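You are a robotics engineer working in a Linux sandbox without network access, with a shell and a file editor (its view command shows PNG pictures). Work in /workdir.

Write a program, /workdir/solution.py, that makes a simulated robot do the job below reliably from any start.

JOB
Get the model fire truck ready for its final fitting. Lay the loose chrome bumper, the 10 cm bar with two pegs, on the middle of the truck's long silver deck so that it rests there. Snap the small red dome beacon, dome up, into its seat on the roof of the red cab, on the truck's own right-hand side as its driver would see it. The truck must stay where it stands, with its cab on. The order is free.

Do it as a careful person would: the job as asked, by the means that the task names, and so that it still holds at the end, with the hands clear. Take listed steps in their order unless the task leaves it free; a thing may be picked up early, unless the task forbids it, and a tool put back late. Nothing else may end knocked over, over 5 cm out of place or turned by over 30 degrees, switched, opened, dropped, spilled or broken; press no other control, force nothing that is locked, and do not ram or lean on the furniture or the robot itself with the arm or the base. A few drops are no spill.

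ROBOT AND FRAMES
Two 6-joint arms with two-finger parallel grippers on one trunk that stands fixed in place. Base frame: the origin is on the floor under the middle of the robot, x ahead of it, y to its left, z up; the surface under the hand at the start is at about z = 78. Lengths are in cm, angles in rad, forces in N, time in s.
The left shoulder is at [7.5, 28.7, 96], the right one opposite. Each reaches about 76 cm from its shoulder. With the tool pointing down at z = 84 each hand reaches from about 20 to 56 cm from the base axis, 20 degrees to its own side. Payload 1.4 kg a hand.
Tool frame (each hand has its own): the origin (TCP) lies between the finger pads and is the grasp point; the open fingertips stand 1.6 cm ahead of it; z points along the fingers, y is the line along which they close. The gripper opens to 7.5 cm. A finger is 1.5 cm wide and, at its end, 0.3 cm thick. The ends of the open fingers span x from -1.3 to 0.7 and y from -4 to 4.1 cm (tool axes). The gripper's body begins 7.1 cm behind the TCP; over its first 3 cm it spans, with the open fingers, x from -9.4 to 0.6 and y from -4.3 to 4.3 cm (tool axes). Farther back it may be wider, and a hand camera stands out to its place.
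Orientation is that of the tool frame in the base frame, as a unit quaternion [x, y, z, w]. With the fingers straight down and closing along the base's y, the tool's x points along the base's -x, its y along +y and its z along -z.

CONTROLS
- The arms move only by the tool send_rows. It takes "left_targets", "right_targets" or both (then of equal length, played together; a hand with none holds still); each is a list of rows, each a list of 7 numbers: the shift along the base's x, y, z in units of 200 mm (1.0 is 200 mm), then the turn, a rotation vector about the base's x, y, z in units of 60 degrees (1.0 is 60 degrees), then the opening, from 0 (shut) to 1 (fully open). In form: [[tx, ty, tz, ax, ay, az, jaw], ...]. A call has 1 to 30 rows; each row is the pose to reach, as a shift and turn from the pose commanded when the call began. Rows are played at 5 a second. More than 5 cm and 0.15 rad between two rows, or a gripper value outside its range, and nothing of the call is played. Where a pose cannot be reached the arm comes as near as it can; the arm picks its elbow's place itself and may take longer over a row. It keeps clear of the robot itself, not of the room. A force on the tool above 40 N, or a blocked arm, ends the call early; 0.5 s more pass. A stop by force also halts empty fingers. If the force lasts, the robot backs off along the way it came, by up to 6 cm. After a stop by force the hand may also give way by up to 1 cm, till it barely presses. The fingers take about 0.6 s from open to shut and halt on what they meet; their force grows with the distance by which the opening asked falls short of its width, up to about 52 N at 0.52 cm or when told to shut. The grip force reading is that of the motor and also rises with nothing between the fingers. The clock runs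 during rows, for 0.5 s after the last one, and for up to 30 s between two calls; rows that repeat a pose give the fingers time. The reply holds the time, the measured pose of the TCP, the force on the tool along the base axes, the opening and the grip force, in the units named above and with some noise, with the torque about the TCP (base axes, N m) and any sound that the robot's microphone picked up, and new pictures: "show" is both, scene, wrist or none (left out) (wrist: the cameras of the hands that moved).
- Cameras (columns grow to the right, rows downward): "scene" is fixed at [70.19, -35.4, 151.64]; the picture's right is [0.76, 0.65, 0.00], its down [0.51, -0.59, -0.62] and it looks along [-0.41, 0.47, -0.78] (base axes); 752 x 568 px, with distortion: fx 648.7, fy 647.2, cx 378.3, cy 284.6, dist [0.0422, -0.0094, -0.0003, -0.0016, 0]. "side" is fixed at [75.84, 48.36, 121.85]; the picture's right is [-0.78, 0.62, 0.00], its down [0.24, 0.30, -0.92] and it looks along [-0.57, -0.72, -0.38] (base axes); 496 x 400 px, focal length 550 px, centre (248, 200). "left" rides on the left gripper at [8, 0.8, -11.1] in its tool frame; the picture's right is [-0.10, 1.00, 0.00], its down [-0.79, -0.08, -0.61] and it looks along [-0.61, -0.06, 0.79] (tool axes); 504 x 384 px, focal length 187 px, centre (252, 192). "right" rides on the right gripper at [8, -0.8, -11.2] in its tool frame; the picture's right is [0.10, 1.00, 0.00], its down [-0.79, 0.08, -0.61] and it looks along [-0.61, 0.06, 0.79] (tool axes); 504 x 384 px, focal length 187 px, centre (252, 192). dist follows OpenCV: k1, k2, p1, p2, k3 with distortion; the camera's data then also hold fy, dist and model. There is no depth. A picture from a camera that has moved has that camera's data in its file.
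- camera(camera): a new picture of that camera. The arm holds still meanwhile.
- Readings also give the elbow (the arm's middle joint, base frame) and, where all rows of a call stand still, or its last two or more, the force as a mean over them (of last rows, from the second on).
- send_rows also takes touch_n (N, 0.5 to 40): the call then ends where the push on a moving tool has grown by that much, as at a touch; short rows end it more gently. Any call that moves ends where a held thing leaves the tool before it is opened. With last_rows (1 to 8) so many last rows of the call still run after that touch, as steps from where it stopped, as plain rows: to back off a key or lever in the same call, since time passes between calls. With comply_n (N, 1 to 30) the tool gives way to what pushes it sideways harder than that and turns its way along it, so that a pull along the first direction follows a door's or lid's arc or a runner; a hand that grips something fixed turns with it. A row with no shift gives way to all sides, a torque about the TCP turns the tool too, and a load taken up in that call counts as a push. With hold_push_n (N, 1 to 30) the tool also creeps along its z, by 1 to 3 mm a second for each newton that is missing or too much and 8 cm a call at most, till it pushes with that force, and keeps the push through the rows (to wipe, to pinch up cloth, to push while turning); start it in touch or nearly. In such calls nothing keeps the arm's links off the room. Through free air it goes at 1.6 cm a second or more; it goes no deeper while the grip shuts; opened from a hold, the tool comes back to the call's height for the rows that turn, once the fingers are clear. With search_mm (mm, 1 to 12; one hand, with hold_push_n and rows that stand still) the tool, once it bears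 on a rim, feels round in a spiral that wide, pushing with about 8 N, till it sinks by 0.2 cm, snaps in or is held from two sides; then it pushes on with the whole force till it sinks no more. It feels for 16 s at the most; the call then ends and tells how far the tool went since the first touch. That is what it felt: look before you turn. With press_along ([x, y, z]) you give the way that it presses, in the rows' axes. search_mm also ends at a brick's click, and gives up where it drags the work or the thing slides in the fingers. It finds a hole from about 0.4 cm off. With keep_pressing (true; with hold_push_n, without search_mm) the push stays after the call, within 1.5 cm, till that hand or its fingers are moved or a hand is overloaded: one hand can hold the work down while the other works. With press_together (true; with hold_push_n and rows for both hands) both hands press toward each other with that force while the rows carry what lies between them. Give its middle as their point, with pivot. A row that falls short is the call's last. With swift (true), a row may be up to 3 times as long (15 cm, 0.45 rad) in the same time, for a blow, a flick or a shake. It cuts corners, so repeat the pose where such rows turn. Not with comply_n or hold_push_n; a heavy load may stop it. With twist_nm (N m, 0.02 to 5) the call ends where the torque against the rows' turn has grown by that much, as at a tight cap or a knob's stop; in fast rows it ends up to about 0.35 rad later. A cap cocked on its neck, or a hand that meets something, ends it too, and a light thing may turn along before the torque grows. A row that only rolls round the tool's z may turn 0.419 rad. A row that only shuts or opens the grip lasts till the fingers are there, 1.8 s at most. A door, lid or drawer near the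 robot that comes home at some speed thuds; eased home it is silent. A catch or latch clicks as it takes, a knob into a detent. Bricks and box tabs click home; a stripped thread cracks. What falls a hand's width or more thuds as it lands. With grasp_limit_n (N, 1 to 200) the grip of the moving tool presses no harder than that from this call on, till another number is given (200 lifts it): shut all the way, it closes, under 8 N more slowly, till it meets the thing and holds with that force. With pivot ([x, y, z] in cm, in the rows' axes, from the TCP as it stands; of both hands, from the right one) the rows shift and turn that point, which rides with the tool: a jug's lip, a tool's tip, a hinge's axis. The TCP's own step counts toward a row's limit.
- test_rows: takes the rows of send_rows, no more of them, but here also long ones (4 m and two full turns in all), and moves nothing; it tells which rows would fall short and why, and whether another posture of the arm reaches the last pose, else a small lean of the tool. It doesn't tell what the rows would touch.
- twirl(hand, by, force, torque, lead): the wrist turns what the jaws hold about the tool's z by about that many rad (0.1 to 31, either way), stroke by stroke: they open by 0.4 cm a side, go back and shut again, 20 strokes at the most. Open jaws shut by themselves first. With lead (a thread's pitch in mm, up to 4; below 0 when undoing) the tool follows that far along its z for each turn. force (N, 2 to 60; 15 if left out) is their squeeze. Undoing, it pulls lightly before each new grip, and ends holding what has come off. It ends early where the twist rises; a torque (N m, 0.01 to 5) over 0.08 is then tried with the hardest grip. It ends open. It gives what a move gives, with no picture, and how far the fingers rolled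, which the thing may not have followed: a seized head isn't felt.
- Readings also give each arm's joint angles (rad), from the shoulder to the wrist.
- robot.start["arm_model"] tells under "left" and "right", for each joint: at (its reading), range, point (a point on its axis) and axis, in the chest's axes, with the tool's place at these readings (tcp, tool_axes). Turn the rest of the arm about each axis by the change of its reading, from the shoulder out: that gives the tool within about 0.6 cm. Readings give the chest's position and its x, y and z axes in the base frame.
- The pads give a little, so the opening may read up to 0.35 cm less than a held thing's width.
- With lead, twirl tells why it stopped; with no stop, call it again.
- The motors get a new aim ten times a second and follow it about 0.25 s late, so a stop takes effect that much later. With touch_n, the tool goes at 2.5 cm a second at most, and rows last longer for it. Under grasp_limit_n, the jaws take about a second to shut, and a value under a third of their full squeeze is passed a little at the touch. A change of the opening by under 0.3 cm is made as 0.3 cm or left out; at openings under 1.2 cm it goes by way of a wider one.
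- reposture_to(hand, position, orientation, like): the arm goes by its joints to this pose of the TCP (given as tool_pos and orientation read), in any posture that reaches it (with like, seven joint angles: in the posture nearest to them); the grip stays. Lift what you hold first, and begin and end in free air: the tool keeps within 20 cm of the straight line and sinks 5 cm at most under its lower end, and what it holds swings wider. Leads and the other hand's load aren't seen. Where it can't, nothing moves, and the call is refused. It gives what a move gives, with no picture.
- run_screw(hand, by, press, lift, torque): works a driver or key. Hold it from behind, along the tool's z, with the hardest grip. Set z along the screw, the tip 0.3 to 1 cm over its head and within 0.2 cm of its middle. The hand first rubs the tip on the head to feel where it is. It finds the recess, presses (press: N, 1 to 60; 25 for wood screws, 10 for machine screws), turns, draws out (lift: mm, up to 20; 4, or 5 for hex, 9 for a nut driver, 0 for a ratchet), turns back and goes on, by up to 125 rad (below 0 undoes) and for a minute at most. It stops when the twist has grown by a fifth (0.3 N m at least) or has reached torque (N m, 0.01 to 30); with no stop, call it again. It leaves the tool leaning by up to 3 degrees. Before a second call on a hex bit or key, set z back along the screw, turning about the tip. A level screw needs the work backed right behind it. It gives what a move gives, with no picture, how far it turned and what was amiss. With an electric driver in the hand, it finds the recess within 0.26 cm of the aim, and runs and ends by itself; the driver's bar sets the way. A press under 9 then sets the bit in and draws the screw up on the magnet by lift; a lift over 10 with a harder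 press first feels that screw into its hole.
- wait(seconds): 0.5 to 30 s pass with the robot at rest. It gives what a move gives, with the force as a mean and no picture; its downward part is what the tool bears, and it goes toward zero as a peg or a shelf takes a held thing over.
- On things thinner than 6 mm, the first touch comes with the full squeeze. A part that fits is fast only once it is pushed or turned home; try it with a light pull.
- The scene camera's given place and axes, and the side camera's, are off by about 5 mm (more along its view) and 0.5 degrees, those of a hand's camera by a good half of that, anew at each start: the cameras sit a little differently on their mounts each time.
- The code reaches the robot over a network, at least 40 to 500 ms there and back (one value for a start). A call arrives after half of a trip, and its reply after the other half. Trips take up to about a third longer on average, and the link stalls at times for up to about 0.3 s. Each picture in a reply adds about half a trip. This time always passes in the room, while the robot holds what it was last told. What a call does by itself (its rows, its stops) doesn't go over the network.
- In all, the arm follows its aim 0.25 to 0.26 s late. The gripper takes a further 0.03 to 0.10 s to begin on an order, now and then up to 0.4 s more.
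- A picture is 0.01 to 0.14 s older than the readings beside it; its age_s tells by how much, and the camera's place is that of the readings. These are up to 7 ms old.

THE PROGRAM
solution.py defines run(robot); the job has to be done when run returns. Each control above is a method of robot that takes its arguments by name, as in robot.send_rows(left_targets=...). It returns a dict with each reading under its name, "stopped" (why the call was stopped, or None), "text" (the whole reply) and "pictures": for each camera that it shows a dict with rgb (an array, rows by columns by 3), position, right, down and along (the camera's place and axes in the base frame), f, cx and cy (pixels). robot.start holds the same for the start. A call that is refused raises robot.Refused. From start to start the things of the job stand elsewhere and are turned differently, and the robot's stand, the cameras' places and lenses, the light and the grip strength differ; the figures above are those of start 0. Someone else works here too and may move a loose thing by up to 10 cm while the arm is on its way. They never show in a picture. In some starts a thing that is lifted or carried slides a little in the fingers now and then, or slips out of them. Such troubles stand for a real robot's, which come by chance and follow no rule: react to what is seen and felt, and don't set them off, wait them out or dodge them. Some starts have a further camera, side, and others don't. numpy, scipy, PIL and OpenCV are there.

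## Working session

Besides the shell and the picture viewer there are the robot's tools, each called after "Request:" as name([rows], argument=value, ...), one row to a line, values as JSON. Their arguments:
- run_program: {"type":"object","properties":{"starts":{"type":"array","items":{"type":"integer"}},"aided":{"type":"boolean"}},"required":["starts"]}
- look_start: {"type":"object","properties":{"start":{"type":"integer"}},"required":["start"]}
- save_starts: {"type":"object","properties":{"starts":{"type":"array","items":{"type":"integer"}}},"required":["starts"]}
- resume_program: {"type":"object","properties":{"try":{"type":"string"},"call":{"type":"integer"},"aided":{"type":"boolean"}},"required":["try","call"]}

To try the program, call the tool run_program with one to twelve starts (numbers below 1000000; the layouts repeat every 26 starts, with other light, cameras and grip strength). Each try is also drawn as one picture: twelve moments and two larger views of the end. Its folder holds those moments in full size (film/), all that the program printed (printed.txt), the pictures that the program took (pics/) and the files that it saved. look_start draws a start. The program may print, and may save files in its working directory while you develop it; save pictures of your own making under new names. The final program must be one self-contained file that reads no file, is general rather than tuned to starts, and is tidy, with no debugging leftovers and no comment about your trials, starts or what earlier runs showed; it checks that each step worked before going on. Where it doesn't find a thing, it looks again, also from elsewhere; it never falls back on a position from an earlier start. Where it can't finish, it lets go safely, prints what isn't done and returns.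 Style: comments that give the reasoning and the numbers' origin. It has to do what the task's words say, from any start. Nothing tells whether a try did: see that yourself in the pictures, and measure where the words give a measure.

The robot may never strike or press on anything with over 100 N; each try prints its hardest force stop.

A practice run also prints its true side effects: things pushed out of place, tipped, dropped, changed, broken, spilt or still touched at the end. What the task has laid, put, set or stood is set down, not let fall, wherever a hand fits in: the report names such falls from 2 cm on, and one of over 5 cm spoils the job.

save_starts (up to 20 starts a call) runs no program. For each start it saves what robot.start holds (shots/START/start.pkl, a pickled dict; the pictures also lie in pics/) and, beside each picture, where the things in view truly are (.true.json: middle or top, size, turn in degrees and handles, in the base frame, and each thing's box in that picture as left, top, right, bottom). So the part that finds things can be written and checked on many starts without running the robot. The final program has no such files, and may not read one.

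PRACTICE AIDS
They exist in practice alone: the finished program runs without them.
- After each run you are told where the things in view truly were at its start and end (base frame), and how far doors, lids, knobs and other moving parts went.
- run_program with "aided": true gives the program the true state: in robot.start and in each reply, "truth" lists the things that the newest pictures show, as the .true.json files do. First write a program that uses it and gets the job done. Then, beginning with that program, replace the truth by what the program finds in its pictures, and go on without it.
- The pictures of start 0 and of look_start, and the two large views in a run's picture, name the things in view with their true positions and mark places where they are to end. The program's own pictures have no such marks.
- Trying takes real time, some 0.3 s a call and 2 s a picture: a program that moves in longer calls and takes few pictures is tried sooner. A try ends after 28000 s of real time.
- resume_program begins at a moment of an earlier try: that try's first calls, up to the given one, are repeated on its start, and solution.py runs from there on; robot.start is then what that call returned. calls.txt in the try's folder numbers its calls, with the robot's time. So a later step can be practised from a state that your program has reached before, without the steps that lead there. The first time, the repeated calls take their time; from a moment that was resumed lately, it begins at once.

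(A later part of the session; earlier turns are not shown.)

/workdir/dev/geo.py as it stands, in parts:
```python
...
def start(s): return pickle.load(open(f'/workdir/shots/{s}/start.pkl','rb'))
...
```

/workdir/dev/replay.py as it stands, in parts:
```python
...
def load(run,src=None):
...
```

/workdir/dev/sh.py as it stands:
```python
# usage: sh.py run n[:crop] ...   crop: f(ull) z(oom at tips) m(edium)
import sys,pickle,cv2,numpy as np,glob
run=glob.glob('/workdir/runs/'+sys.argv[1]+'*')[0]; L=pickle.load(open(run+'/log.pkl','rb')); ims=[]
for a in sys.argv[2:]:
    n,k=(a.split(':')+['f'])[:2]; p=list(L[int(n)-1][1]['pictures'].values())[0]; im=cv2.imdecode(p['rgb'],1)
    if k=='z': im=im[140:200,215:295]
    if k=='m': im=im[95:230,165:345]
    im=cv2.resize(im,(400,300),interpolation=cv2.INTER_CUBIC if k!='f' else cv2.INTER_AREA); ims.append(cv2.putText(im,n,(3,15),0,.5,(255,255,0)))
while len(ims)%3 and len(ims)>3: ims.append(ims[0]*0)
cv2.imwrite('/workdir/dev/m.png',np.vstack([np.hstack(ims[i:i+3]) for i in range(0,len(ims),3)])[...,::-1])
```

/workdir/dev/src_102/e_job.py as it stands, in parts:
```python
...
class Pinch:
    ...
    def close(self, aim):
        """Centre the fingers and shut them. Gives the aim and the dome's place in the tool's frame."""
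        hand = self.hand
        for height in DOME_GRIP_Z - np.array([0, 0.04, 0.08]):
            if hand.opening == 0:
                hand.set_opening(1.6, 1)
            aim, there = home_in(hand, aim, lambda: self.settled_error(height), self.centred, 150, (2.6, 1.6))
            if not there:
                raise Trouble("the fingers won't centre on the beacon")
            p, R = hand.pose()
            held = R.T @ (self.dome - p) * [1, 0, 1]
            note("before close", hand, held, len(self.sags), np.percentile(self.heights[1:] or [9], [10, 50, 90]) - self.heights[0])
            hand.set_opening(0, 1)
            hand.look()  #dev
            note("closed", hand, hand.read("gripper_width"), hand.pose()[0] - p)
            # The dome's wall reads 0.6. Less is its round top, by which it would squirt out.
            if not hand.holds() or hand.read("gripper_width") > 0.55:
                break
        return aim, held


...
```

```bash
cd /workdir/runs; python3 - <<'E'
import pickle,numpy as np
L=pickle.load(open('103_start205/log.pkl','rb'))
for k in range(20,45):
    n,e=L[k]
    if 'left_tool_pos' in e: print(k+1,n,e['time_s'],e['left_tool_pos'],e['left_wrist_force'],np.round(e['left_joint angles'],3),e['left_gripper_width'],e['left_grasp_force'],(e['stopped'] or '')[:50])
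print(L[42][1]['text'])
E
grep "home_in" 103_start205/notes.txt | head -20; cd ../dev; python3 sh.py 103_start205 37:m 42:m 44:m
```

```text
21 camera 47.0 [56.91, 12.37, 80.39] [1.2, -1.1, -0.2] [ 0.298  1.004  0.     1.047  0.73   1.314 -0.574] 2.85 0.1 
22 send_rows 50.3 [56.85, 12.22, 79.69] [-5.7, 2.8, 3.1] [ 0.298  1.014  0.     1.056  0.712  1.311 -0.565] 2.85 0.1 
23 camera 50.3 [56.85, 12.22, 79.69] [-5.7, 2.8, 3.1] [ 0.298  1.014  0.     1.056  0.712  1.311 -0.565] 2.85 0.1 
24 send_rows 54.0 [56.88, 12.34, 80.01] [3.0, -0.6, 0.2] [ 0.298  1.005  0.     1.058  0.716  1.316 -0.569] 1.55 0.1 
25 camera 54.0 [56.88, 12.34, 80.01] [3.0, -0.6, 0.2] [ 0.298  1.005  0.     1.058  0.716  1.316 -0.569] 1.55 0.1 
26 send_rows 57.7 [56.85, 12.34, 80.23] [0.9, 0.3, -0.6] [ 0.298  0.998  0.     1.063  0.714  1.314 -0.571] 1.55 0.0 
27 camera 57.7 [56.85, 12.34, 80.23] [0.9, 0.3, -0.6] [ 0.298  0.998  0.     1.063  0.714  1.314 -0.571] 1.55 0.0 
28 send_rows 61.0 [56.89, 12.36, 80.26] [-2.7, 1.1, 0.4] [ 0.3    1.005  0.     1.049  0.726  1.318 -0.569] 1.55 0.1 
29 camera 61.0 [56.89, 12.36, 80.26] [-2.7, 1.1, 0.4] [ 0.3    1.005  0.     1.049  0.726  1.318 -0.569] 1.55 0.1 
30 send_rows 64.4 [56.86, 12.27, 80.26] [-5.3, 0.9, -0.6] [ 0.3    1.     0.     1.059  0.717  1.316 -0.567] 1.55 0.1 
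31 camera 64.4 [56.86, 12.27, 80.26] [-5.3, 0.9, -0.6] [ 0.3    1.     0.     1.059  0.717  1.316 -0.567] 1.55 0.1 
32 send_rows 67.5 [56.88, 12.23, 80.37] [-6.4, 1.8, 0.0] [ 0.3    1.002  0.     1.051  0.726  1.314 -0.567] 1.55 0.1 
33 camera 67.5 [56.88, 12.23, 80.37] [-6.4, 1.8, 0.0] [ 0.3    1.002  0.     1.051  0.726  1.314 -0.567] 1.55 0.1 
34 send_rows 70.6 [56.93, 12.2, 80.34] [-6.4, 1.4, 0.7] [ 0.3    1.004  0.     1.047  0.724  1.316 -0.569] 1.55 0.1 
35 camera 70.6 [56.93, 12.2, 80.34] [-6.4, 1.4, 0.7] [ 0.3    1.004  0.     1.047  0.724  1.316 -0.569] 1.55 0.1 
36 send_rows 73.9 [56.98, 12.28, 80.17] [0.2, 0.5, -0.2] [ 0.3    1.007  0.     1.049  0.721  1.319 -0.569] 1.55 0.0 
37 camera 73.9 [56.98, 12.28, 80.17] [0.2, 0.5, -0.2] [ 0.3    1.007  0.     1.049  0.721  1.319 -0.569] 1.55 0.0 
38 send_rows 75.6 [56.99, 12.31, 80.17] [-0.1, 1.0, -0.2] [ 0.3    1.007  0.     1.049  0.721  1.319 -0.569] 2.04 0.0 
39 send_rows 76.8 [56.98, 12.28, 80.17] [0.5, 0.1, 0.0] [ 0.3    1.007  0.     1.049  0.721  1.319 -0.569] 1.55 0.0 
40 send_rows 78.0 [56.98, 12.31, 80.17] [-0.3, 0.2, 0.5] [ 0.3    1.007  0.     1.049  0.721  1.319 -0.569] 2.04 0.0 
41 send_rows 79.3 [56.97, 12.28, 80.17] [0.0, -0.2, 0.1] [ 0.3    1.007  0.     1.049  0.721  1.319 -0.569] 1.55 0.1 
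42 camera 79.3 [56.97, 12.28, 80.17] [0.0, -0.2, 0.1] [ 0.3    1.007  0.     1.049  0.721  1.319 -0.569] 1.55 0.1 
43 send_rows 81.0 [57.47, 12.42, 81.03] [-3.2, 1.2, 1.5] [ 0.297  0.993  0.     1.044  0.717  1.326 -0.571] 0.0 36.4 
44 camera 81.0 [57.47, 12.42, 81.03] [-3.2, 1.2, 1.5] [ 0.297  0.993  0.     1.044  0.717  1.326 -0.571] 0.0 36.4 
45 send_rows 83.3 [57.4, 12.33, 80.89] [-0.3, 0.7, 0.5] [ 0.298  0.995  0.     1.045  0.717  1.323 -0.569] 1.37 0.1 
time_s: 81.0
left_tool_pos: [57.47, 12.42, 81.03]
left_orientation: [0.431, 0.874, -0.092, 0.205]
left_wrist_force: [-3.2, 1.2, 1.5]
left_mean force: [-2.21, 0.7, 1.24]
left_moment: [0.03, -0.05, 0.02]
left_gripper_width: 0.0
left_grasp_force: 36.4
left_joint angles: [0.297, 0.993, 0.0, 1.044, 0.717, 1.326, -0.571]
left_elbow: [29.1, 22.91, 110.42]
right_tool_pos: [45.22, -12.32, 85.45]
right_orientation: [-0.165, 0.986, -0.003, 0.026]
right_wrist_force: [-1.8, -1.5, 2.8]
right_mean force: [-2.48, -0.77, 2.75]
right_moment: [0.0, -0.03, 0.05]
right_gripper_width: 1.55
right_grasp_force: 0.1
right_joint angles: [0.422, 0.824, 0.0, 1.159, 1.112, 1.59, 0.089]
right_elbow: [25.49, -21.31, 113.99]
left joints allow a turn about the tool's z of: [1.396, -2.618]
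chest position: [-0.01, -0.02, 96.0]
chest axes: [[1.0, 0.0, 0.0001], [0.0, 1.0, 0.0], [-0.0001, 0.0, 1.0]]
#16   home_in [-0.01 -0.07 -0.11] 
#19   home_in [-0.14 -0.24  0.18] 
#21   home_in [-0.01 -0.02 -0.11] 
#25   home_in [ 0.04 -0.03  0.24] 
#27   home_in [ 0.1  -0.02  0.01] 
#29   home_in [ 0.01 -0.08 -0.03] 
#31   home_in [ 0.08 -0.02 -0.04] 
#33   home_in [ 0.06  0.04 -0.16] 
#35   home_in [-0.03  0.1  -0.14] 
#42   home_in [-0.01 -0.03  0.04] 
#63   home_in [-0.24 -0.19 -0.37] 
#65   home_in [-0.08 -0.09  0.2 ] 
#68   home_in [-0.63  0.7  -0.1 ] 
#70   home_in [-0.03  0.49 -0.37] 
#72   home_in [-0.06  0.05  0.17] 
#76   home_in [ 0.14 -0.28  0.4 ] 
#78   home_in [-0.01 -0.21 -0.35] 
#80   home_in [-0.04 -0.12 -0.18] 
#82   home_in [ 0.07 -0.08  0.06] 
#84   home_in [ 0.42 -0.49  0.34] 
```

View /workdir/dev/m.png

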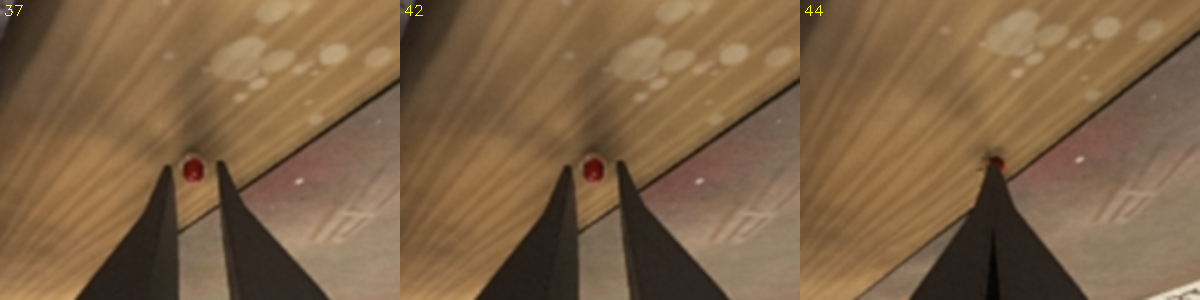

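```bash
cd /workdir/dev; ls -t | head -60 | tr '\n' ' '; echo; cat xa.py; cat src/z_dev.py; grep -n "DOME\|SEAT" src/a_head.py; grep -l grasp_limit ../runs/*/solution.py | cut -d/ -f3 | cut -d_ -f1 | uniq | tr '\n' ' '
```

```text
m.png src_102 xb.py ed2.py ed1.py v5.py v4.py fb.py v3.py sb1.pkl v2.py src_098 xa.py v1.py m1.png cov.py u3.py u2.py sub.py final_093.py src_093 fin.py src_091 u1.txt u1.py src_090 tn.py y18.py tm.py tw.pkl tl.py tk.py y17.py tj.py _x.py rs.sh ti.py th.py z1.py zz.sh tg.py src_082 tf.py y16.py te.py td.py y15.py tc.py tb.py c1.py y14.py y13.py y12.py y11.py src_069 j7.py y10.py j6.py j5.py y9.py 

RESUME=('098_start189',141)
_send=Arm.send
_busy=[]
def _s(self,aims,*a,**k):
    if len(_LOG)==141 and not _busy:
        _busy.append(1)
        def show(w):
            self.look(); p,R=self.pose()
            print(w,p,self.read('gripper_width'),self.read('wrist_force'),_truth('chrome bumper'),flush=True)
        try:
            print(_S['model fire truck'])
            for i in range(7):
                self.rise(1); show('up'); self.link.view('side')
        except Trouble as t: print(t)
        raise SystemExit
    return _send(self,aims,*a,**k)
Arm.send=_s
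_run3=run
def run(robot):
    try: _run3(robot)
    except SystemExit: pass


# ---- dev wrapper
import sys, pickle, time
sys.path.insert(0,'/workdir/dev')
import geo
np.set_printoptions(precision=2,suppress=True,linewidth=200,legacy='1.25')
_LOG=[]; _S={}
_call=Link.call
def _dev_call(self,control,**kw):
    r=_call(self,control,**kw); _S['link']=self
    pics={k:dict(v,rgb=cv2.imencode('.png',v['rgb'])[1]) for k,v in r.get('pictures',{}).items()} if SAVE else {}
    _LOG.append((control,dict({k:v for k,v in self.state.items() if k!='arm_model'},pictures=pics)))
    for t in r.get('truth',None) or []: _S[t['name']]=dict(t,n=len(_LOG))
    for l in r['text'].split('\n'):
        if l.startswith('heard') or (l and not l.startswith(('left','right','chest','time_s','picture','stops so')) and control=='send_rows'): print('   #%d'%len(_LOG),l[:150])
    return r
Link.call=_dev_call
SAVE=True
def _truth(name):
    t,c=_S.get(name),_S.get('truck cab')
    if not t or not c: return ''
    return '%s%s t%d y%d%s'%(name.split()[-1][:2],np.array(t['centre'])-[*c['centre'][:2],0],t['tilt'],t['yaw'],'' if t['n']==len(_LOG) else '(old)')
def note(*w):
    def f(x):
        if isinstance(x,Hand): return '<%s dp%s dR%s %s>'%(x.side[0],x.offset,np.degrees(x.bias[3:]).round(1),_truth('roof beacon'))
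        if isinstance(x,(float,np.floating)): return '%.2f'%x
        if isinstance(x,(tuple,list)): return '('+' '.join(f(y) for y in x)+')'
        return str(x)
    with open('notes.txt','a') as o: print('#%d'%len(_LOG),*map(f,w),_truth('chrome bumper') if 'bumper' in str(w[0]) or w[0] in('final',) else '',file=o)
_run=run
def run(robot):
    t=time.process_time()
    pickle.dump(robot.start,open('start.pkl','wb'))
    try: _run(robot)
    finally:
        pickle.dump(_LOG,open('log.pkl','wb')); note('cpu',time.process_time()-t)
RESUME=None
_run2=run
def run(robot):
    if RESUME:
        import replay
        d='/workdir/runs/'+RESUME[0]
        fake=replay.Fake(pickle.load(open(d+'/start.pkl','rb')),pickle.load(open(d+'/log.pkl','rb'))); real=robot
        class Both:
            start=fake.start; Refused=real.Refused
            def __getattr__(s,name): return getattr(fake if fake.n<RESUME[1] else real,name)
        robot=Both()
    _run2(robot)
28:SEAT = np.array([2.40, 0.56, 87.32])               # the front boss on the roof's right side
29:SEAT_SLOPE = np.array([0.24, 0.0, 1.0])            # the normal of the roof there
45:DOME_WIDTH, DOME_Z = 0.75, 0.8
008 010 014 024 025 027 039 062 065 075 081 
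```

```bash
cd /workdir/runs; for d in 08[5-9]_* 09* 10[3]_*; do [ -f $d/notes.txt ] && grep -m2 "before close\|closed <" $d/notes.txt | tr '\n' ' ' | sed -E 's/<[lr] dp\[[^]]*\] dR\[[^]]*\]//g; s/before close//' | awk -v d=$d 'NF{print d, $0}' | tr -s ' '; done | cut -c1-200
```

```text
091_start146 #42 be[12. -2.6 78.6] t0 y-90> [0.59 0. 1.52] 6 7 [-0. -0. 0.02] #44 closed be[12. -2.6 78.6] t3 y-91> 0.59 [ 0.01 0.02 -0.01] 
091_start150 #80 be[12. -3. 78.6] t0 y-90> [ 0.53 -0. 1.5 ] 23 24 [0.01 0.04 0.08] #82 closed be[12. -3. 78.6] t3 y-90> 0.6 [0. 0. 0.] 
091_start153 #46 be[12. -2.8 78.6] t0 y-90> [0.52 0. 1.58] 8 9 [0.02 0.03 0.06] #48 closed be[12. -2.8 78.6] t2 y-91> 0.58 [0. 0. 0.] 
091_start154 #56 be[12. -2.6 78.6] t0 y-90> [0.34 0. 1.6 ] 15 16 [0.01 0.03 0.06] #58 closed be[12. -2.6 78.6] t1 y-90> 0.61 [0. 0. 0.] 
091_start155 #44 be[12. -2.6 78.6] t0 y-90> [0.57 0. 1.55] 8 9 [0.01 0.03 0.05] #46 closed be[12. -2.6 78.6] t0 y-90> 0.6 [-0. 0.01 0. ] 
091_start156 #43 be[12. -2.6 78.6] t0 y-90> [ 0.5 -0. 1.57] 8 9 [-0.04 -0.02 0.02] #45 closed be[12. -2.6 78.6] t2 y-91> 0.59 [-0.02 -0.05 0.01] 
091_start157 #58 be[12. -2.6 78.6] t0 y-90> [0.45 0. 1.52] 14 15 [-0.03 -0.01 0.01] #60 closed be[12. -2.6 78.6] t2 y-90> 0.58 [-0. 0.01 0. ] 
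091_start158 #134 be[12. -2.6 78.6] t0 y-90> [ 0.51 -0. 1.54] 43 48 [-0. 0.01 0.03] #136 closed be[12. -2.6 78.6] t6 y-90> 0.59 [-0.01 0. 0. ] 
091_start159 #71 be[12. -2.6 78.6] t0 y-90> [ 0.4 -0. 1.53] 19 21 [-0.07 -0.03 0.03] #73 closed be[12. -2.6 78.6] t3 y-90> 0.6 [-0. 0.01 0. ] 
091_start160 #103 be[12. -2.6 78.6] t0 y-90> [0.46 0. 1.54] 35 37 [-0.01 0.01 0.03] #105 closed be[12. -2.6 78.6] t1 y-90> 0.59 [0. 0. 0.] 
092_start161 #38 be[12. -2.6 78.6] t0 y-90> [ 0.38 -0. 1.6 ] 5 [0.04 0.06 0.08] #40 closed be[12. -2.6 78.6] t1 y-90> 0.59 [-0.01 -0. 0. ] 
092_start173 #63 be[12. -3. 78.6] t0 y-90> [0.47 0. 1.52] 11 [-0.04 -0.01 0.03] #65 closed be[12. -3. 78.6] t1 y-91> 0.59 [0.01 0.03 0.01] 
097_start1022 #136 be[12. -2.6 78.6] t0 y-90> [ 0.6 -0. 1.52] 42 [0.04 0.05 0.07] #138 closed be[12. -2.6 78.6] t2 y-90> 0.59 [0. 0. 0.] 
097_start174 #55 be[12. -2.7 78.6] t0 y-90> [ 0.44 -0. 1.59] 12 [0.01 0.03 0.05] #57 closed be[12.1 -2.7 78.6] t3 y-90> 0.61 [0.01 0.02 0. ] 
097_start175 #74 be[12. -2.6 78.6] t0 y-90> [0.49 0. 1.5 ] 21 [0.03 0.07 0.09] #76 closed be[12. -2.6 78.6] t0 y-90> 0.6 [0. 0. 0.] 
097_start176 #51 be[12. -2.6 78.6] t0 y-90> [ 0.52 -0. 1.54] 11 [0.01 0.04 0.06] #53 closed be[12. -2.6 78.6] t4 y-90> 0.61 [0.01 0.01 0. ] 
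097_start177 #66 be[12. -2.7 78.6] t0 y-90> [0.53 0. 1.49] 16 [0. 0.02 0.04] #68 closed be[12. -2.7 78.6] t1 y-90> 0.6 [0.01 0.04 0. ] 
097_start178 #72 be[12. -2.6 78.6] t0 y-90> [0.58 0. 1.55] 21 [-0.02 0. 0.05] #74 closed be[12. -2.6 78.6] t0 y-91> 0.62 [0. 0. 0.] 
097_start179 #59 be[12. -2.9 78.6] t0 y-90> [0.5 0. 1.51] 12 [0.02 0.06 0.07] #61 closed be[12. -2.9 78.6] t2 y-91> 0.6 [ 0.01 -0. 0.02] 
097_start180 #51 be[12. -2.6 78.6] t0 y-90> [ 0.37 -0. 1.55] 10 [0. 0.02 0.04] #53 closed be[12.1 -2.6 78.6] t3 y-91> 0.6 [0. 0. 0.] 
097_start181 #50 be[12. -2.6 78.6] t0 y-90> [0.52 0. 1.53] 11 [-0.04 0.02 0.05] #52 closed be[12. -2.6 78.6] t2 y-90> 0.6 [0. 0. 0.] 
097_start182 #65 be[12. -2.6 78.6] t0 y-90> [ 0.58 -0. 1.51] 15 [0.02 0.04 0.07] #67 closed be[12.1 -2.7 78.6] t4 y-96> 0.6 [0.03 0.01 0.04] 
097_start183 #54 be[12. -2.6 78.6] t0 y-90> [ 0.53 -0. 1.55] 8 [-0.02 -0. 0.02] #56 closed be[12. -2.6 78.6] t2 y-90> 0.6 [-0.01 -0.02 -0. ] 
097_start199 #82 be[12. -3. 78.6] t0 y-90> [ 0.53 -0. 1.53] 21 [0.01 0.01 0.01] #84 closed be[12. -3. 78.6] t2 y-90> 0.59 [ 0. 0. -0.01] 
098_start179 #52 be[12. -2.7 78.6] t0 y-90> [ 0.53 -0. 1.56] 12 [0.03 0.05 0.07] #54 closed be[12. -2.7 78.6] t4 y-90> 0.6 [0. 0. 0.] 
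098_start184 #37 be[12. -2.6 78.6] t0 y-90> [ 0.45 -0. 1.52] 5 [-0.01 0. 0.01] #39 closed be[12. -2.6 78.6] t3 y-90> 0.61 [0. 0. 0.] 
098_start185 #162 be[12. -2.6 78.6] t0 y-90> [0.37 0. 1.61] 65 [0.02 0.04 0.06] #164 closed be[12. -2.6 78.6] t1 y-90> 0.59 [0. 0. 0.] 
098_start186 #56 be[12. -2.6 78.6] t0 y-90> [ 0.46 -0. 1.52] 11 [0. 0.03 0.05] #58 closed be[12. -2.6 78.6] t0 y-90> 0.6 [0.02 0.03 0. ] 
098_start187 #86 be[12. -2.6 78.6] t0 y-90> [ 0.36 -0. 1.62] 19 [0.03 0.04 0.06] #88 closed be[12. -2.6 78.6] t5 y-90> 0.61 [ 0.01 -0. 0. ] 
098_start188 #58 be[12. -2.6 78.6] t0 y-90> [0.56 0. 1.52] 12 [-0.07 -0.04 -0.01] #60 closed be[12. -2.6 78.6] t1 y-90> 0.6 [-0.01 0. 0. ] 
098_start189 #96 be[12. -3. 78.6] t0 y-90> [ 0.45 -0. 1.53] 28 [0.04 0.05 0.08] #98 closed be[12. -3. 78.6] t2 y-90> 0.61 [ 0.01 -0. -0.01] 
098_start190 #51 be[12. -2.6 78.6] t0 y-90> [0.52 0. 1.46] 12 [-0.08 -0.04 0. ] #53 closed be[12. -2.6 78.6] t1 y-90> 0.59 [-0.01 -0.02 -0. ] 
098_start191 #119 be[12. -2.6 78.6] t0 y-90> [0.32 0. 1.52] 38 [-0.02 0. 0.03] #121 closed be[12. -2.6 78.6] t2 y-90> 0.6 [-0. 0.01 -0.01] 
098_start192 #56 be[12. -2.6 78.6] t0 y-90> [0.45 0. 1.6 ] 15 [0.03 0.05 0.07] #58 closed be[11.9 -3.9 78.5] t99 y63> 0.0 [ 0.03 -0.03 0.04] 
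098_start193 #68 be[12. -2.6 78.6] t0 y-90> [ 0.32 -0. 1.61] 16 [-0.04 -0.01 0. ] #70 closed be[12. -2.6 78.6] t4 y-90> 0.6 [ 0.01 -0.01 0. ] 
098_start225 #45 be[12. -3. 78.6] t0 y-90> [ 0.47 -0. 1.53] 9 [0.03 0.05 0.08] #47 closed be[12. -3. 78.6] t1 y-90> 0.6 [-0.01 -0.04 0. ] 
099_start189 #96 be[12. -3. 78.6] t0 y-90> [ 0.45 -0. 1.53] 28 [0.04 0.05 0.08] #98 closed be[12. -3. 78.6] t2 y-90> 0.61 [ 0.01 -0. -0.01] 
103_start186 #59 be[12. -2.6 78.6] t0 y-90> [0.48 0. 1.47] 15 [-0.02 -0. 0.03] #61 closed be[12. -2.6 78.6] t2 y-90> 0.6 [0.03 0.07 0.02] 
103_start189 #48 be[12. -2.6 78.6] t0 y-90> [0.51 0. 1.52] 9 [-0.01 0.01 0.04] #50 closed be[12. -2.6 78.6] t2 y-90> 0.61 [0. 0. 0.] 
103_start192 #72 be[12. -2.6 78.6] t0 y-90> [0.47 0. 1.5 ] 22 [0.03 0.04 0.06] #74 closed be[12. -2.6 78.6] t1 y-90> 0.59 [0. 0. 0.] 
103_start194 #56 be[12. -2.6 78.6] t0 y-90> [ 0.54 -0. 1.47] 13 [-0. 0.04 0.06] #58 closed be[12. -2.6 78.6] t3 y-90> 0.59 [ 0. 0.01 -0. ] 
103_start195 #85 be[12. -2.6 78.6] t0 y-90> [ 0.38 -0. 1.56] 28 [-0. 0.02 0.04] #87 closed be[12. -2.6 78.6] t1 y-90> 0.59 [0. 0. 0.] 
103_start196 #90 be[12. -2.6 78.6] t0 y-90> [ 0.51 -0. 1.56] 29 [0.01 0.03 0.04] #92 closed be[12. -2.6 78.6] t2 y-90> 0.58 [-0.03 -0.04 -0.01] 
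103_start197 #82 be[12. -2.6 78.6] t0 y-90> [0.55 0. 1.49] 22 [0.03 0.07 0.08] #84 closed be[12. -2.6 78.6] t0 y-90> 0.59 [0. 0. 0.] 
103_start198 #88 be[12. -2.6 78.6] t0 y-90> [0.53 0. 1.54] 28 [0.02 0.04 0.05] #90 closed be[12. -2.6 78.6] t0 y-90> 0.59 [0. 0. 0.] 
103_start203 #47 be[12. -2.6 78.6] t0 y-90> [ 0.53 -0. 1.54] 8 [-0.01 -0. 0.02] #49 closed be[12. -2.6 78.6] t3 y-91> 0.61 [ 0.01 -0.01 0.01] 
103_start205 #42 be[12. -2.8 78.6] t0 y-90> [ 0.42 -0. 1.5 ] 7 [0.04 0.06 0.08] #44 closed be[13.4 -3.8 78.5] t102 y-179> 0.0 [0.5 0.14 0.86] 
103_start206 #41 be[12. -2.6 78.6] t0 y-90> [ 0.33 -0. 1.5 ] 5 [0.04 0.06 0.06] #43 closed be[12. -2.6 78.6] t4 y-90> 0.62 [-0. 0.01 0.01] 
103_start207 #101 be[12. -2.6 78.6] t0 y-90> [ 0.54 -0. 1.56] 29 [-0.04 -0.01 0.02] #103 closed be[12. -2.6 78.6] t2 y-90> 0.59 [0. 0. 0.] 
```

```bash
cd /workdir/runs; for r in 062 065 075 081; do for d in ${r}_*; do echo "== $d"; grep -n -B3 -A6 grasp_limit $d/solution.py | cut -c1-170 | head -24; tail -8 $d/printed.txt | cut -c1-200; break; done; done; ls -d 07[0-9]_* 08[0-9]_* | tr '\n' ' '
```

```text
== 062_start110
1275-    row(1.6,4,3)
1276-    for lim in (1,2,4):
1277-        for w in (7.5,3.0):
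1278:            row(w,grasp_limit_n=200)
1279:            print(lim,w,row(0,grasp_limit_n=lim),S['time_s'],[wait() for _ in range(3)], row(0,grasp_limit_n=200))
1280-    for k in range(4):
1281-        print([row(1.6),row(1.6),row(0),row(0)])
2 7.5 5.6s w0.00 d[0.03 0.04 0.03] 107.5 ['108.8:w0.00 d0.00', '110.1:w0.00 d0.01', '111.5:w0.00 d0.01'] 0.9s w0.00 d[0. 0. 0.]
2 3.0 2.6s w0.00 d[-0.01  0.   -0.01] 116.1 ['117.3:w0.00 d0.01', '118.6:w0.00 d0.00', '119.9:w0.00 d0.01'] 0.9s w0.00 d[0. 0. 0.]
4 7.5 5.5s w0.00 d[ 0.05  0.01 -0.01] 128.1 ['129.4:w0.00 d0.01', '130.7:w0.00 d0.00', '131.9:w0.00 d0.00'] 1.0s w0.00 d[0. 0. 0.]
4 3.0 2.6s w0.00 d[-0.02 -0.02  0.  ] 136.6 ['137.8:w0.00 d0.00', '139.1:w0.00 d0.00', '140.4:w0.00 d0.01'] 0.9s w0.00 d[0. 0. 0.]
['1.2s w1.60 d[0.01 0.01 0.01]', '0.9s w1.60 d[0. 0. 0.]', '1.2s w0.00 d[0.   0.01 0.  ]', '1.0s w0.00 d[0. 0. 0.]']
['1.1s w1.60 d[0. 0. 0.]', '1.0s w1.60 d[0. 0. 0.]', '1.4s w0.00 d[-0.01  0.    0.  ]', '1.0s w0.00 d[0.   0.   0.01]']
['1.1s w1.60 d[0. 0. 0.]', '1.1s w1.60 d[0.   0.01 0.  ]', '1.1s w0.00 d[0. 0. 0.]', '0.9s w0.00 d[0. 0. 0.]']
['1.2s w1.60 d[0. 0. 0.]', '1.0s w1.60 d[0. 0. 0.]', '1.2s w0.00 d[0.   0.   0.01]', '1.0s w0.00 d[0. 0. 0.]']
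== 065_start106
1280-        aim=hand.moved(aim,(dz-last)*UP); last=dz
1281-        aim,ok=_hi(hand,aim,lambda:measure()+dz*UP,tolerance,tries,openings)
1282-        p=hand.pose()[0]; z=p[2]+lowest_tip(hand.pose()[1],DOME_WIDTH)-TABLE; t0=_truth('roof beacon')
1283:        hand.set_opening(0,1,grasp_limit_n=3); w=hand.read('gripper_width'); f=hand.read('grasp_force'); hand.look(); t1=_truth('roof beacon'); d=hand.pose()[0]-p
1284-        if dz==.1 and last==.1 and _S.get('k',0)==1:
1285:            hand.set_opening(0,1,grasp_limit_n=200); hand.look()
1286-            note('EXP full',z,w,hand.read('gripper_width'),d,hand.pose()[0]-p,t0,t1,_truth('roof beacon')); break
1287-        if dz==.1: _S['k']=1
1288-        hand.set_opening(1.6,1); hand.look()
1289-        note('EXP',z,w,f,d,t0,t1,_truth('roof beacon'))
1290-    raise Done
1291-_run3=run
seat_beacon: the beacon is not where it was
seat_beacon: the beacon is not where it was
seat_beacon: the beacon is not where it was
seat_beacon: the beacon is not where it was
seat_beacon: the beacon is not where it was
Not done: the beacon is not in its seat
== 075_start132
1378-    p0=self.pose()[0]; aim=self.aim
1379-    def st(w): self.look(); print(w,self.pose()[0]-p0,'w',self.read('gripper_width'),self.read('grasp_force'),_truth('roof beacon'))
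1380-    for lim in (20,10,5):
1381:        _so(self,0,2,grasp_limit_n=lim); st('lim %d'%lim)
1382-        g=self.moved(aim,-0.3*UP)+self.strain(-6*UP); self.send(self.between([self.aim,g])+[g]*2); st('pressed')
1383-        if self.read('gripper_width')>0.6: break
1384:    _so(self,0,2,grasp_limit_n=200); st('full')
1385-    self.rise(2); st('up')
1386-    raise Done
1387-Arm.set_opening=so
1388-Job.persist=lambda self,step,n: step()
1389-_run3=run
1390-def run(robot):
lim 20 [ 0.04 -0.04 -0.11] w 0.57 22.9 be[12.2 -2.8 78.6] t16 y-98
pressed [-0.07 -0.1  -0.28] w 0.57 23.3 be[12.2 -2.8 78.6] t17 y-98
lim 10 [-0.07 -0.1  -0.28] w 0.6 12.8 be[12.2 -2.8 78.6] t17 y-97
pressed [-0.07 -0.09 -0.28] w 0.6 12.8 be[12.2 -2.8 78.6] t17 y-97
lim 5 [-0.07 -0.09 -0.28] w 0.62 7.1 be[12.2 -2.8 78.6] t17 y-97
pressed [-0.07 -0.09 -0.28] w 0.62 7.4 be[12.2 -2.8 78.6] t17 y-97
full [-0.07 -0.09 -0.29] w 0.53 56.7 be[12.2 -2.8 78.6] t17 y-98
end the robot refused a move: row 1 steps farther than a row can; nothing moved
== 081_start139
4-    def go(o,n=1,**k):
5-        r=robot.send_rows(left_targets=[[0]*6+[o/7.5]]*n,**k); c=robot.camera(camera='left'); b=[t for t in c['truth'] if 'beacon' in t['name']][0]
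6-        print(o,k,(r['left_tool_pos']-p0).round(2),r['left_gripper_width'],r['left_grasp_force'],b['centre'],b['tilt'],r['time_s'])
7:    go(1.25); go(0,grasp_limit_n=4); go(0,grasp_limit_n=200)
1.25 {} [ 0.08 -0.09 -0.12] 1.2 0.0 [52.0, 12.0, 78.6] 0 83.3
0 {'grasp_limit_n': 4} [ 0.16 -0.12  0.13] 0.62 28.8 [52.2, 11.9, 78.7] 0 84.6
0 {'grasp_limit_n': 200} [ 0.15 -0.12  0.12] 0.62 29.4 [52.2, 11.9, 78.7] 0 85.6
070_start105 070_start110 070_start125 070_start132 071_start105 071_start125 071_start132 072_start132 073_start130 074_start130 075_start132 076_start130 077_start131 077_start132 077_start137 077_start138 077_start139 077_start140 077_start141 077_start142 078_start106 078_start110 078_start120 078_start121 078_start139 079_start106 079_start110 079_start120 079_start137 079_start139 079_start141 080_start139 081_start139 082_start143 082_start144 082_start145 082_start146 082_start147 082_start148 082_start149 082_start150 082_start151 082_start152 083_start150 084_start150 085_start150 086_start150 087_start150 088_start150 089_start139 089_start141 089_start144 089_start145 089_start148 089_start151 
```

```bash
cd /workdir/dev; cat replay.py; cat mk.sh; sed -n 1,84p src/a_head.py
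```

```text
# replay a logged run with its own solution.py; usage: from replay import *; m,robot=load('034_start0')
import pickle,glob,cv2,numpy as np,types,os,sys
sys.path.insert(0,'/workdir/dev')
import geo
class Fake:
    class Refused(Exception): pass
    def __init__(s,start,log): s.start,s.log,s.n=start,log,0
    def __getattr__(s,name):
        def f(**kw):
            c,st=s.log[s.n]; s.n+=1
            assert c==name,(c,name,s.n)
            r=dict(st); r['pictures']={k:dict(v,rgb=cv2.imdecode(v['rgb'],1)) for k,v in st['pictures'].items()}
            return r
        return f
def load(run,src=None):
    d='/workdir/runs/'+run; log=pickle.load(open(d+'/log.pkl','rb'))
    s=int(run.split('start')[1])
    start=pickle.load(open(d+'/start.pkl','rb')) if os.path.exists(d+'/start.pkl') else geo.start(s)
    m=types.ModuleType('m'); os.makedirs('/tmp/rp',exist_ok=True); os.chdir('/tmp/rp')
    exec(compile(open(src or d+'/solution.py').read(),'sol','exec'),m.__dict__)
    m.SAVE=False
    return m,Fake(start,log)
#!/bin/sh
cd /workdir/dev/src; cat a_head.py b_vis.py c_find.py d_arm.py e_job.py z_dev.py $1 > /workdir/solution.py
"""Lay the chrome bumper on the fire truck's deck and snap the beacon into the cab's roof.

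One hand steadies the truck while the other takes the beacon, taps for the seat's hole and presses
till it snaps. Then the bumper is taken, set down on the deck, and checked in a picture.

The arms' readings are off by millimetres and degrees, so the hand cameras measure each hand
against the truck itself. Places are in cm in the truck's frame: the origin on the floor under the
cab's middle, y the way the truck drives, x to its driver's right, z up. Throughout, p is a hand's
place (its TCP), R its axes and q its arm's joint angles.
"""
import collections
import copy
import itertools
import re

import cv2
import numpy as np
from scipy.spatial.transform import Rotation

UP = np.array([0.0, 0.0, 1.0])
TABLE = 78.0  # the surface's height, as given

# The truck's measures, taken from pictures of the model.
DECK_Z, DECK_HALF, DECK_REAR, DECK_FRONT, DECK_PLATE = 83.8, 4.83, -39.2, -7.35, 0.2
LEDGE_X, LEDGE_Z, LEDGE_REAR = -4.57, 84.7, -27.6  # a step along the deck's left side
STEP_X = -2.4                                      # its inner edge
DECK_MIDDLE = np.array([0.2, -18.6, DECK_Z])       # of the free stretch beside that step
SEAT = np.array([2.40, 0.56, 87.32])               # the front boss on the roof's right side
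SEAT_SLOPE = np.array([0.24, 0.0, 1.0])            # the normal of the roof there
# The roof is a convex cap: rings of (height, half width, y where the round front begins, front).
ROOF_RINGS, ROOF_REAR = ((86.5, 3.89, 1.9, 3.92), (87.15, 3.28, 1.7, 3.4), (87.5, 1.5, 0.5, 1.8)), -4.45
TRUCK_BOXES = np.array([
    [[-4.0, -4.5, TABLE], [4.0, 4.2, 87.5]],       # cab
    [[-5.0, -7.4, TABLE], [5.0, 5.6, 84.0]],       # bonnet and mudguards
    [[-5.0, -40.4, TABLE], [5.0, -7.3, DECK_Z]],   # body
    [[-4.6, -27.7, TABLE], [-2.4, -7.3, LEDGE_Z]],  # step
    [[-2.1, -10.5, TABLE], [2.1, -7.0, 86.5]]])    # boom rest

# The bumper in its own frame: the origin under the bar's middle, x the way the pegs point.
BAR_HEIGHT, BAR_WIDTH, BAR_HALF = 0.95, 1.55, 4.8
STRIP_HALF = np.array([0.54, 2.85])                # the cream strip on top of the bar
PEG_Y, PEG_Z, PEG_END = 1.2, 0.4, 2.75

# The beacon: a red dome on a chrome rim with a peg below; heights above the peg's end.
DOME_WIDTH, DOME_Z = 0.75, 0.8

# A finger's outline as its hand's camera sees it: (tool x, thickness outward from the pad, tool z).
FINGER = np.array([[-2.78, 0, -1.5], [-0.46, 0, 1.6], [0.59, 0, 1.6], [0.59, 0.29, 1.6],
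                   [0.66, 0.74, -1.16], [0.66, 1.3, -2.5]])
FULL_OPEN = 7.5


class Trouble(Exception):
    """A step did not work; the text says which."""


def turn(vector):
    return Rotation.from_rotvec(vector).as_matrix()


def square(axes):
    """The nearest exact rotation; rounding errors would otherwise grow from fit to fit."""
    return Rotation.from_matrix(axes).as_matrix()


def turn_between(start, end):
    return Rotation.from_matrix(end @ start.T).as_rotvec()


def attitude(yaw, pitch=0.0, roll=0.0):
    """Tool axes from degrees. All zero: fingers down, closing along y, the camera on the -x side.
    Pitch leans the fingers away from the camera, roll leans them along their closing line."""
    return Rotation.from_euler("ZYX", [yaw, -pitch, roll], degrees=True).as_matrix() @ np.diag([-1, 1, -1])


def length(vectors):
    return np.linalg.norm(vectors, axis=-1)


def best_of(findings):
    """Each finding begins with its score."""
    return max(findings, key=lambda finding: finding[0])
```

```bash
cd /workdir; cat > solution.py <<'E'
import numpy as np
def run(robot):
    p0=np.array(robot.start['left_tool_pos'])
    def go(o,n=1,**k):
        r=robot.send_rows(left_targets=[[0]*6+[o/7.5]]*n,**k); c=robot.camera(camera='left'); b=[t for t in c['truth'] if 'beacon' in t['name']][0]
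        print(o,k,(r['left_tool_pos']-p0).round(2),r['left_gripper_width'],r['left_grasp_force'],b['centre'],b['tilt'],r['time_s'])
    go(0,grasp_limit_n=4); go(0,grasp_limit_n=200)
E
```

```text
(no output)
```

Request:
resume_program(try="103_start205", call=42, aided=true)

```text
start 205: the program ran to its end; ended at 84 s after 4 calls; force stops 0; side effects: truck is still touched; beacon is still touched; picture: runs/104_start205/film.png
truly, at the start (base frame, cm): chrome bumper middle [57.4, -19.8, 79.2], turned 20.0 degrees; truck deck top [45.2, -3.8, 83.8], turned -90.0 degrees; truck cab middle [45.0, 14.8, 83.8], turned -90.0 degrees; front left wheel middle [40.8, 12.5, 80.1], turned to -0.0 degrees (shut 0.0, open 360.0); boom rest middle [45.0, 7.3, 85.1], turned -90.0 degrees; model fire truck middle [44.9, -2.9, 82.1], turned -90.0 degrees; front right wheel middle [49.2, 12.5, 80.1], turned to -0.0 degrees (shut 0.0, open 360.0); roof beacon middle [57.0, 12.0, 78.6], turned -90.0 degrees; rear left wheel middle [41.5, -15.4, 80.1], turned to -0.0 degrees (shut 0.0, open 360.0); rear right wheel middle [48.4, -15.4, 80.1], turned to -0.0 degrees (shut 0.0, open 360.0); wax tin middle [65.5, -43.0, 78.7], turned -90.0 degrees
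truly, at the end (base frame, cm): chrome bumper middle [57.4, -19.8, 79.2], turned 20.0 degrees; truck deck top [45.2, -3.8, 83.8], turned -90.0 degrees; truck cab middle [45.0, 14.8, 83.8], turned -90.0 degrees; roof beacon middle [57.1, 12.0, 78.6], turned -89.0 degrees; rear right wheel middle [48.5, -15.4, 80.1], turned to 0.0 degrees (shut 0.0, open 360.0); rear left wheel middle [41.6, -15.4, 80.1], turned to 0.0 degrees (shut 0.0, open 360.0); front right wheel middle [49.2, 12.5, 80.1], turned to -0.1 degrees (shut 0.0, open 360.0); model fire truck middle [44.9, -2.9, 82.1], turned -90.0 degrees; boom rest middle [45.0, 7.3, 85.1], turned -90.0 degrees; front left wheel middle [40.8, 12.5, 80.1], turned to -0.0 degrees (shut 0.0, open 360.0); mirror stay middle [83.7, 20.0, 78.4], turned -90.0 degrees; mirror head middle [85.2, 18.0, 78.5], turned -90.0 degrees; ladder bracket middle [86.0, 7.6, 78.5], turned 129.0 degrees; mirror stay middle [87.0, 19.6, 78.5], turned -90.0 degrees; mirror head middle [87.4, 20.8, 78.5], turned -90.0 degrees; paper towel middle [93.3, 9.6, 78.3], its own corners [[82.6, 22.6, 78.3], [83.6, -4.1, 78.7], [104.0, -4.0, 78.3], [103.1, 23.5, 78.3]], 100% lying open
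truly, parts that move: front left wheel turns from 0 (shut) to 360 (open) degrees: -0 at the start, -0 to 1.4 on the way, -0 at the end; front right wheel turns from 0 (shut) to 360 (open) degrees: -0 at the start, -0.1 to 1.4 on the way, -0.1 at the end; rear left wheel turns from 0 (shut) to 360 (open) degrees: -0 at the start, -0 to 1.4 on the way, 0 at the end; rear right wheel turns from 0 (shut) to 360 (open) degrees: -0 at the start, -0 to 1.4 on the way, 0 at the end
0 {'grasp_limit_n': 4} [0.02 0.   0.  ] 0.74 2.6 [57.1, 12.0, 78.6] 4 81.2
0 {'grasp_limit_n': 200} [0.03 0.03 0.01] 0.59 54.2 [57.1, 12.0, 78.6] 5 83.1
```

```bash
cd /workdir; sed -i 's/    go(0,grasp_limit_n=4); go(0,grasp_limit_n=200)/    go(0)/' solution.py; tail -2 solution.py
```

```text
        print(o,k,(r['left_tool_pos']-p0).round(2),r['left_gripper_width'],r['left_grasp_force'],b['centre'],b['tilt'],r['time_s'])
    go(0)
```

Request:
resume_program(try="103_start205", call=42, aided=true)

```text
start 205: the program ran to its end; ended at 82 s after 2 calls; force stops 0; side effects: truck is still touched; picture: runs/105_start205/film.png
truly, at the start (base frame, cm): chrome bumper middle [57.4, -19.8, 79.2], turned 20.0 degrees; truck deck top [45.2, -3.8, 83.8], turned -90.0 degrees; truck cab middle [45.0, 14.8, 83.8], turned -90.0 degrees; front left wheel middle [40.8, 12.5, 80.1], turned to -0.0 degrees (shut 0.0, open 360.0); boom rest middle [45.0, 7.3, 85.1], turned -90.0 degrees; model fire truck middle [44.9, -2.9, 82.1], turned -90.0 degrees; front right wheel middle [49.2, 12.5, 80.1], turned to -0.0 degrees (shut 0.0, open 360.0); roof beacon middle [57.0, 12.0, 78.6], turned -90.0 degrees; rear left wheel middle [41.5, -15.4, 80.1], turned to -0.0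 degrees (shut 0.0, open 360.0); rear right wheel middle [48.4, -15.4, 80.1], turned to -0.0 degrees (shut 0.0, open 360.0); wax tin middle [65.5, -43.0, 78.7], turned -90.0 degrees
truly, at the end (base frame, cm): chrome bumper middle [57.4, -19.8, 79.2], turned 20.0 degrees; truck deck top [45.2, -3.8, 83.8], turned -90.0 degrees; truck cab middle [45.0, 14.8, 83.8], turned -90.0 degrees; roof beacon middle [58.4, 11.1, 78.5], turned -172.0 degrees; rear right wheel middle [48.5, -15.4, 80.1], turned to 0.3 degrees (shut 0.0, open 360.0); rear left wheel middle [41.6, -15.4, 80.1], turned to 0.3 degrees (shut 0.0, open 360.0); front right wheel middle [49.2, 12.5, 80.1], turned to 0.2 degrees (shut 0.0, open 360.0); model fire truck middle [44.9, -2.9, 82.1], turned -90.0 degrees; boom rest middle [45.0, 7.3, 85.1], turned -90.0 degrees; front left wheel middle [40.8, 12.5, 80.1], turned to 0.2 degrees (shut 0.0, open 360.0); mirror head middle [85.2, 18.0, 78.5], turned -90.0 degrees; ladder bracket middle [86.0, 7.6, 78.5], turned 129.0 degrees; mirror stay middle [87.0, 19.6, 78.5], turned -90.0 degrees; mirror head middle [87.4, 20.8, 78.5], turned -90.0 degrees; paper towel middle [93.3, 9.6, 78.3], its own corners [[82.6, 22.6, 78.3], [83.6, -4.1, 78.7], [104.0, -4.0, 78.3], [103.1, 23.5, 78.3]], 100% lying open; tub lid middle [89.9, 30.5, 78.6], turned -90.0 degrees
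truly, parts that move: front left wheel turns from 0 (shut) to 360 (open) degrees: -0 at the start, -0 to 0.3 on the way, 0.2 at the end; front right wheel turns from 0 (shut) to 360 (open) degrees: -0 at the start, -0 to 0.2 on the way, 0.2 at the end; rear left wheel turns from 0 (shut) to 360 (open) degrees: -0 at the start, -0 to 0.3 on the way, 0.3 at the end; rear right wheel turns from 0 (shut) to 360 (open) degrees: -0 at the start, -0 to 0.3 on the way, 0.3 at the end
0 {} [0.53 0.15 0.85] 0.0 36.6 [58.4, 11.1, 78.5] 106 81.0
```

Request:
resume_program(try="098_start192", call=56, aided=true)

```text
start 192: the program ran to its end; ended at 90 s after 2 calls; force stops 0; side effects: truck is still touched; picture: runs/106_start192/film.png
truly, at the start (base frame, cm): chrome bumper middle [57.3, -10.0, 79.3], turned 146.0 degrees; truck deck top [45.2, -8.8, 83.8], turned -90.0 degrees; truck cab middle [45.0, 9.8, 83.8], turned -90.0 degrees; rear left wheel middle [41.5, -20.4, 80.1], turned to -0.0 degrees (shut 0.0, open 360.0); model fire truck middle [44.9, -7.9, 82.1], turned -90.0 degrees; boom rest middle [45.0, 2.3, 85.1], turned -90.0 degrees; rear right wheel middle [48.4, -20.4, 80.1], turned to -0.0 degrees (shut 0.0, open 360.0); front left wheel middle [40.8, 7.5, 80.1], turned to -0.0 degrees (shut 0.0, open 360.0); front right wheel middle [49.2, 7.5, 80.1], turned to -0.0 degrees (shut 0.0, open 360.0); roof beacon middle [57.0, 7.0, 78.6], turned -90.0 degrees
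truly, at the end (base frame, cm): chrome bumper middle [57.3, -10.0, 79.3], turned 146.0 degrees; truck deck top [45.2, -9.0, 83.8], turned -90.0 degrees; truck cab middle [45.0, 9.6, 83.8], turned -90.0 degrees; roof beacon middle [58.3, 4.5, 78.5], turned -148.0 degrees; rear right wheel middle [48.4, -20.6, 80.1], turned to 5.6 degrees (shut 0.0, open 360.0); rear left wheel middle [41.5, -20.6, 80.1], turned to 5.6 degrees (shut 0.0, open 360.0); front right wheel middle [49.2, 7.3, 80.1], turned to 5.6 degrees (shut 0.0, open 360.0); model fire truck middle [44.9, -8.1, 82.1], turned -90.0 degrees; boom rest middle [45.0, 2.1, 85.1], turned -90.0 degrees; mirror stay middle [83.7, 15.0, 78.4], turned -90.0 degrees; mirror head middle [85.2, 13.0, 78.5], turned -90.0 degrees; ladder bracket middle [86.0, 2.6, 78.5], turned 129.0 degrees; mirror stay middle [87.0, 14.6, 78.5], turned -90.0 degrees; paper towel middle [93.3, 4.6, 78.3], its own corners [[82.6, 17.6, 78.3], [83.6, -9.1, 78.7], [104.0, -9.0, 78.3], [103.1, 18.5, 78.3]], 100% lying open; wax tin middle [65.5, -48.0, 78.7], turned -90.0 degrees; tub lid middle [89.8, 25.5, 78.6], turned -90.0 degrees
truly, parts that move: rear left wheel turns from 0 (shut) to 360 (open) degrees: -0 at the start, -0 to 5.6 on the way, 5.6 at the end; rear right wheel turns from 0 (shut) to 360 (open) degrees: -0 at the start, -0 to 5.6 on the way, 5.6 at the end; front left wheel turns from 0 (shut) to 360 (open) degrees: -0 at the start, -0 to 5.6 on the way, 5.6 at the end; front right wheel turns from 0 (shut) to 360 (open) degrees: -0 at the start, -0 to 5.6 on the way, 5.6 at the end
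0 {} [ 0.02 -0.01  0.03] 0.0 43.2 [58.0, 4.9, 78.6] 143 90.2
```

```bash
cd /workdir; sed -i 's/^    go(0)$/    go(0,grasp_limit_n=4); go(0,grasp_limit_n=200)/' solution.py; tail -2 solution.py
```

```text
        print(o,k,(r['left_tool_pos']-p0).round(2),r['left_gripper_width'],r['left_grasp_force'],b['centre'],b['tilt'],r['time_s'])
    go(0,grasp_limit_n=4); go(0,grasp_limit_n=200)
```

Request:
resume_program(try="098_start192", call=56, aided=true)

```text
start 192: the program ran to its end; ended at 92 s after 4 calls; force stops 0; side effects: truck is still touched; picture: runs/107_start192/film.png
truly, at the start (base frame, cm): chrome bumper middle [57.3, -10.0, 79.3], turned 146.0 degrees; truck deck top [45.2, -8.8, 83.8], turned -90.0 degrees; truck cab middle [45.0, 9.8, 83.8], turned -90.0 degrees; rear left wheel middle [41.5, -20.4, 80.1], turned to -0.0 degrees (shut 0.0, open 360.0); model fire truck middle [44.9, -7.9, 82.1], turned -90.0 degrees; boom rest middle [45.0, 2.3, 85.1], turned -90.0 degrees; rear right wheel middle [48.4, -20.4, 80.1], turned to -0.0 degrees (shut 0.0, open 360.0); front left wheel middle [40.8, 7.5, 80.1], turned to -0.0 degrees (shut 0.0, open 360.0); front right wheel middle [49.2, 7.5, 80.1], turned to -0.0 degrees (shut 0.0, open 360.0); roof beacon middle [57.0, 7.0, 78.6], turned -90.0 degrees
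truly, at the end (base frame, cm): chrome bumper middle [57.3, -10.0, 79.3], turned 146.0 degrees; truck deck top [45.2, -9.0, 83.8], turned -90.0 degrees; truck cab middle [45.0, 9.6, 83.8], turned -90.0 degrees; roof beacon middle [58.2, 4.6, 78.5], turned -165.0 degrees; rear right wheel middle [48.4, -20.6, 80.1], turned to 5.6 degrees (shut 0.0, open 360.0); rear left wheel middle [41.5, -20.6, 80.1], turned to 5.6 degrees (shut 0.0, open 360.0); front right wheel middle [49.2, 7.3, 80.1], turned to 5.6 degrees (shut 0.0, open 360.0); model fire truck middle [44.9, -8.1, 82.1], turned -90.0 degrees; boom rest middle [45.0, 2.1, 85.1], turned -90.0 degrees; mirror stay middle [83.7, 15.0, 78.4], turned -90.0 degrees; mirror head middle [85.2, 13.0, 78.5], turned -90.0 degrees; ladder bracket middle [86.0, 2.6, 78.5], turned 129.0 degrees; mirror stay middle [86.7, 11.6, 78.5], turned -90.0 degrees; mirror stay middle [87.0, 14.6, 78.5], turned -90.0 degrees; paper towel middle [93.3, 4.6, 78.3], its own corners [[82.6, 17.6, 78.3], [83.6, -9.1, 78.7], [104.0, -9.0, 78.3], [103.1, 18.5, 78.3]], 100% lying open; wax tin middle [65.5, -48.0, 78.7], turned -90.0 degrees
truly, parts that move: rear left wheel turns from 0 (shut) to 360 (open) degrees: -0 at the start, -0 to 5.6 on the way, 5.6 at the end; rear right wheel turns from 0 (shut) to 360 (open) degrees: -0 at the start, -0 to 5.6 on the way, 5.6 at the end; front left wheel turns from 0 (shut) to 360 (open) degrees: -0 at the start, -0 to -0 on the way, -0 at the end; front right wheel turns from 0 (shut) to 360 (open) degrees: -0 at the start, -0 to 5.6 on the way, 5.6 at the end
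0 {'grasp_limit_n': 4} [ 0.03 -0.05  0.06] 0.0 0.0 [58.0, 4.7, 78.5] 115 90.6
0 {'grasp_limit_n': 200} [ 0.03 -0.05  0.06] 0.0 0.0 [58.2, 4.6, 78.5] 105 91.5
```

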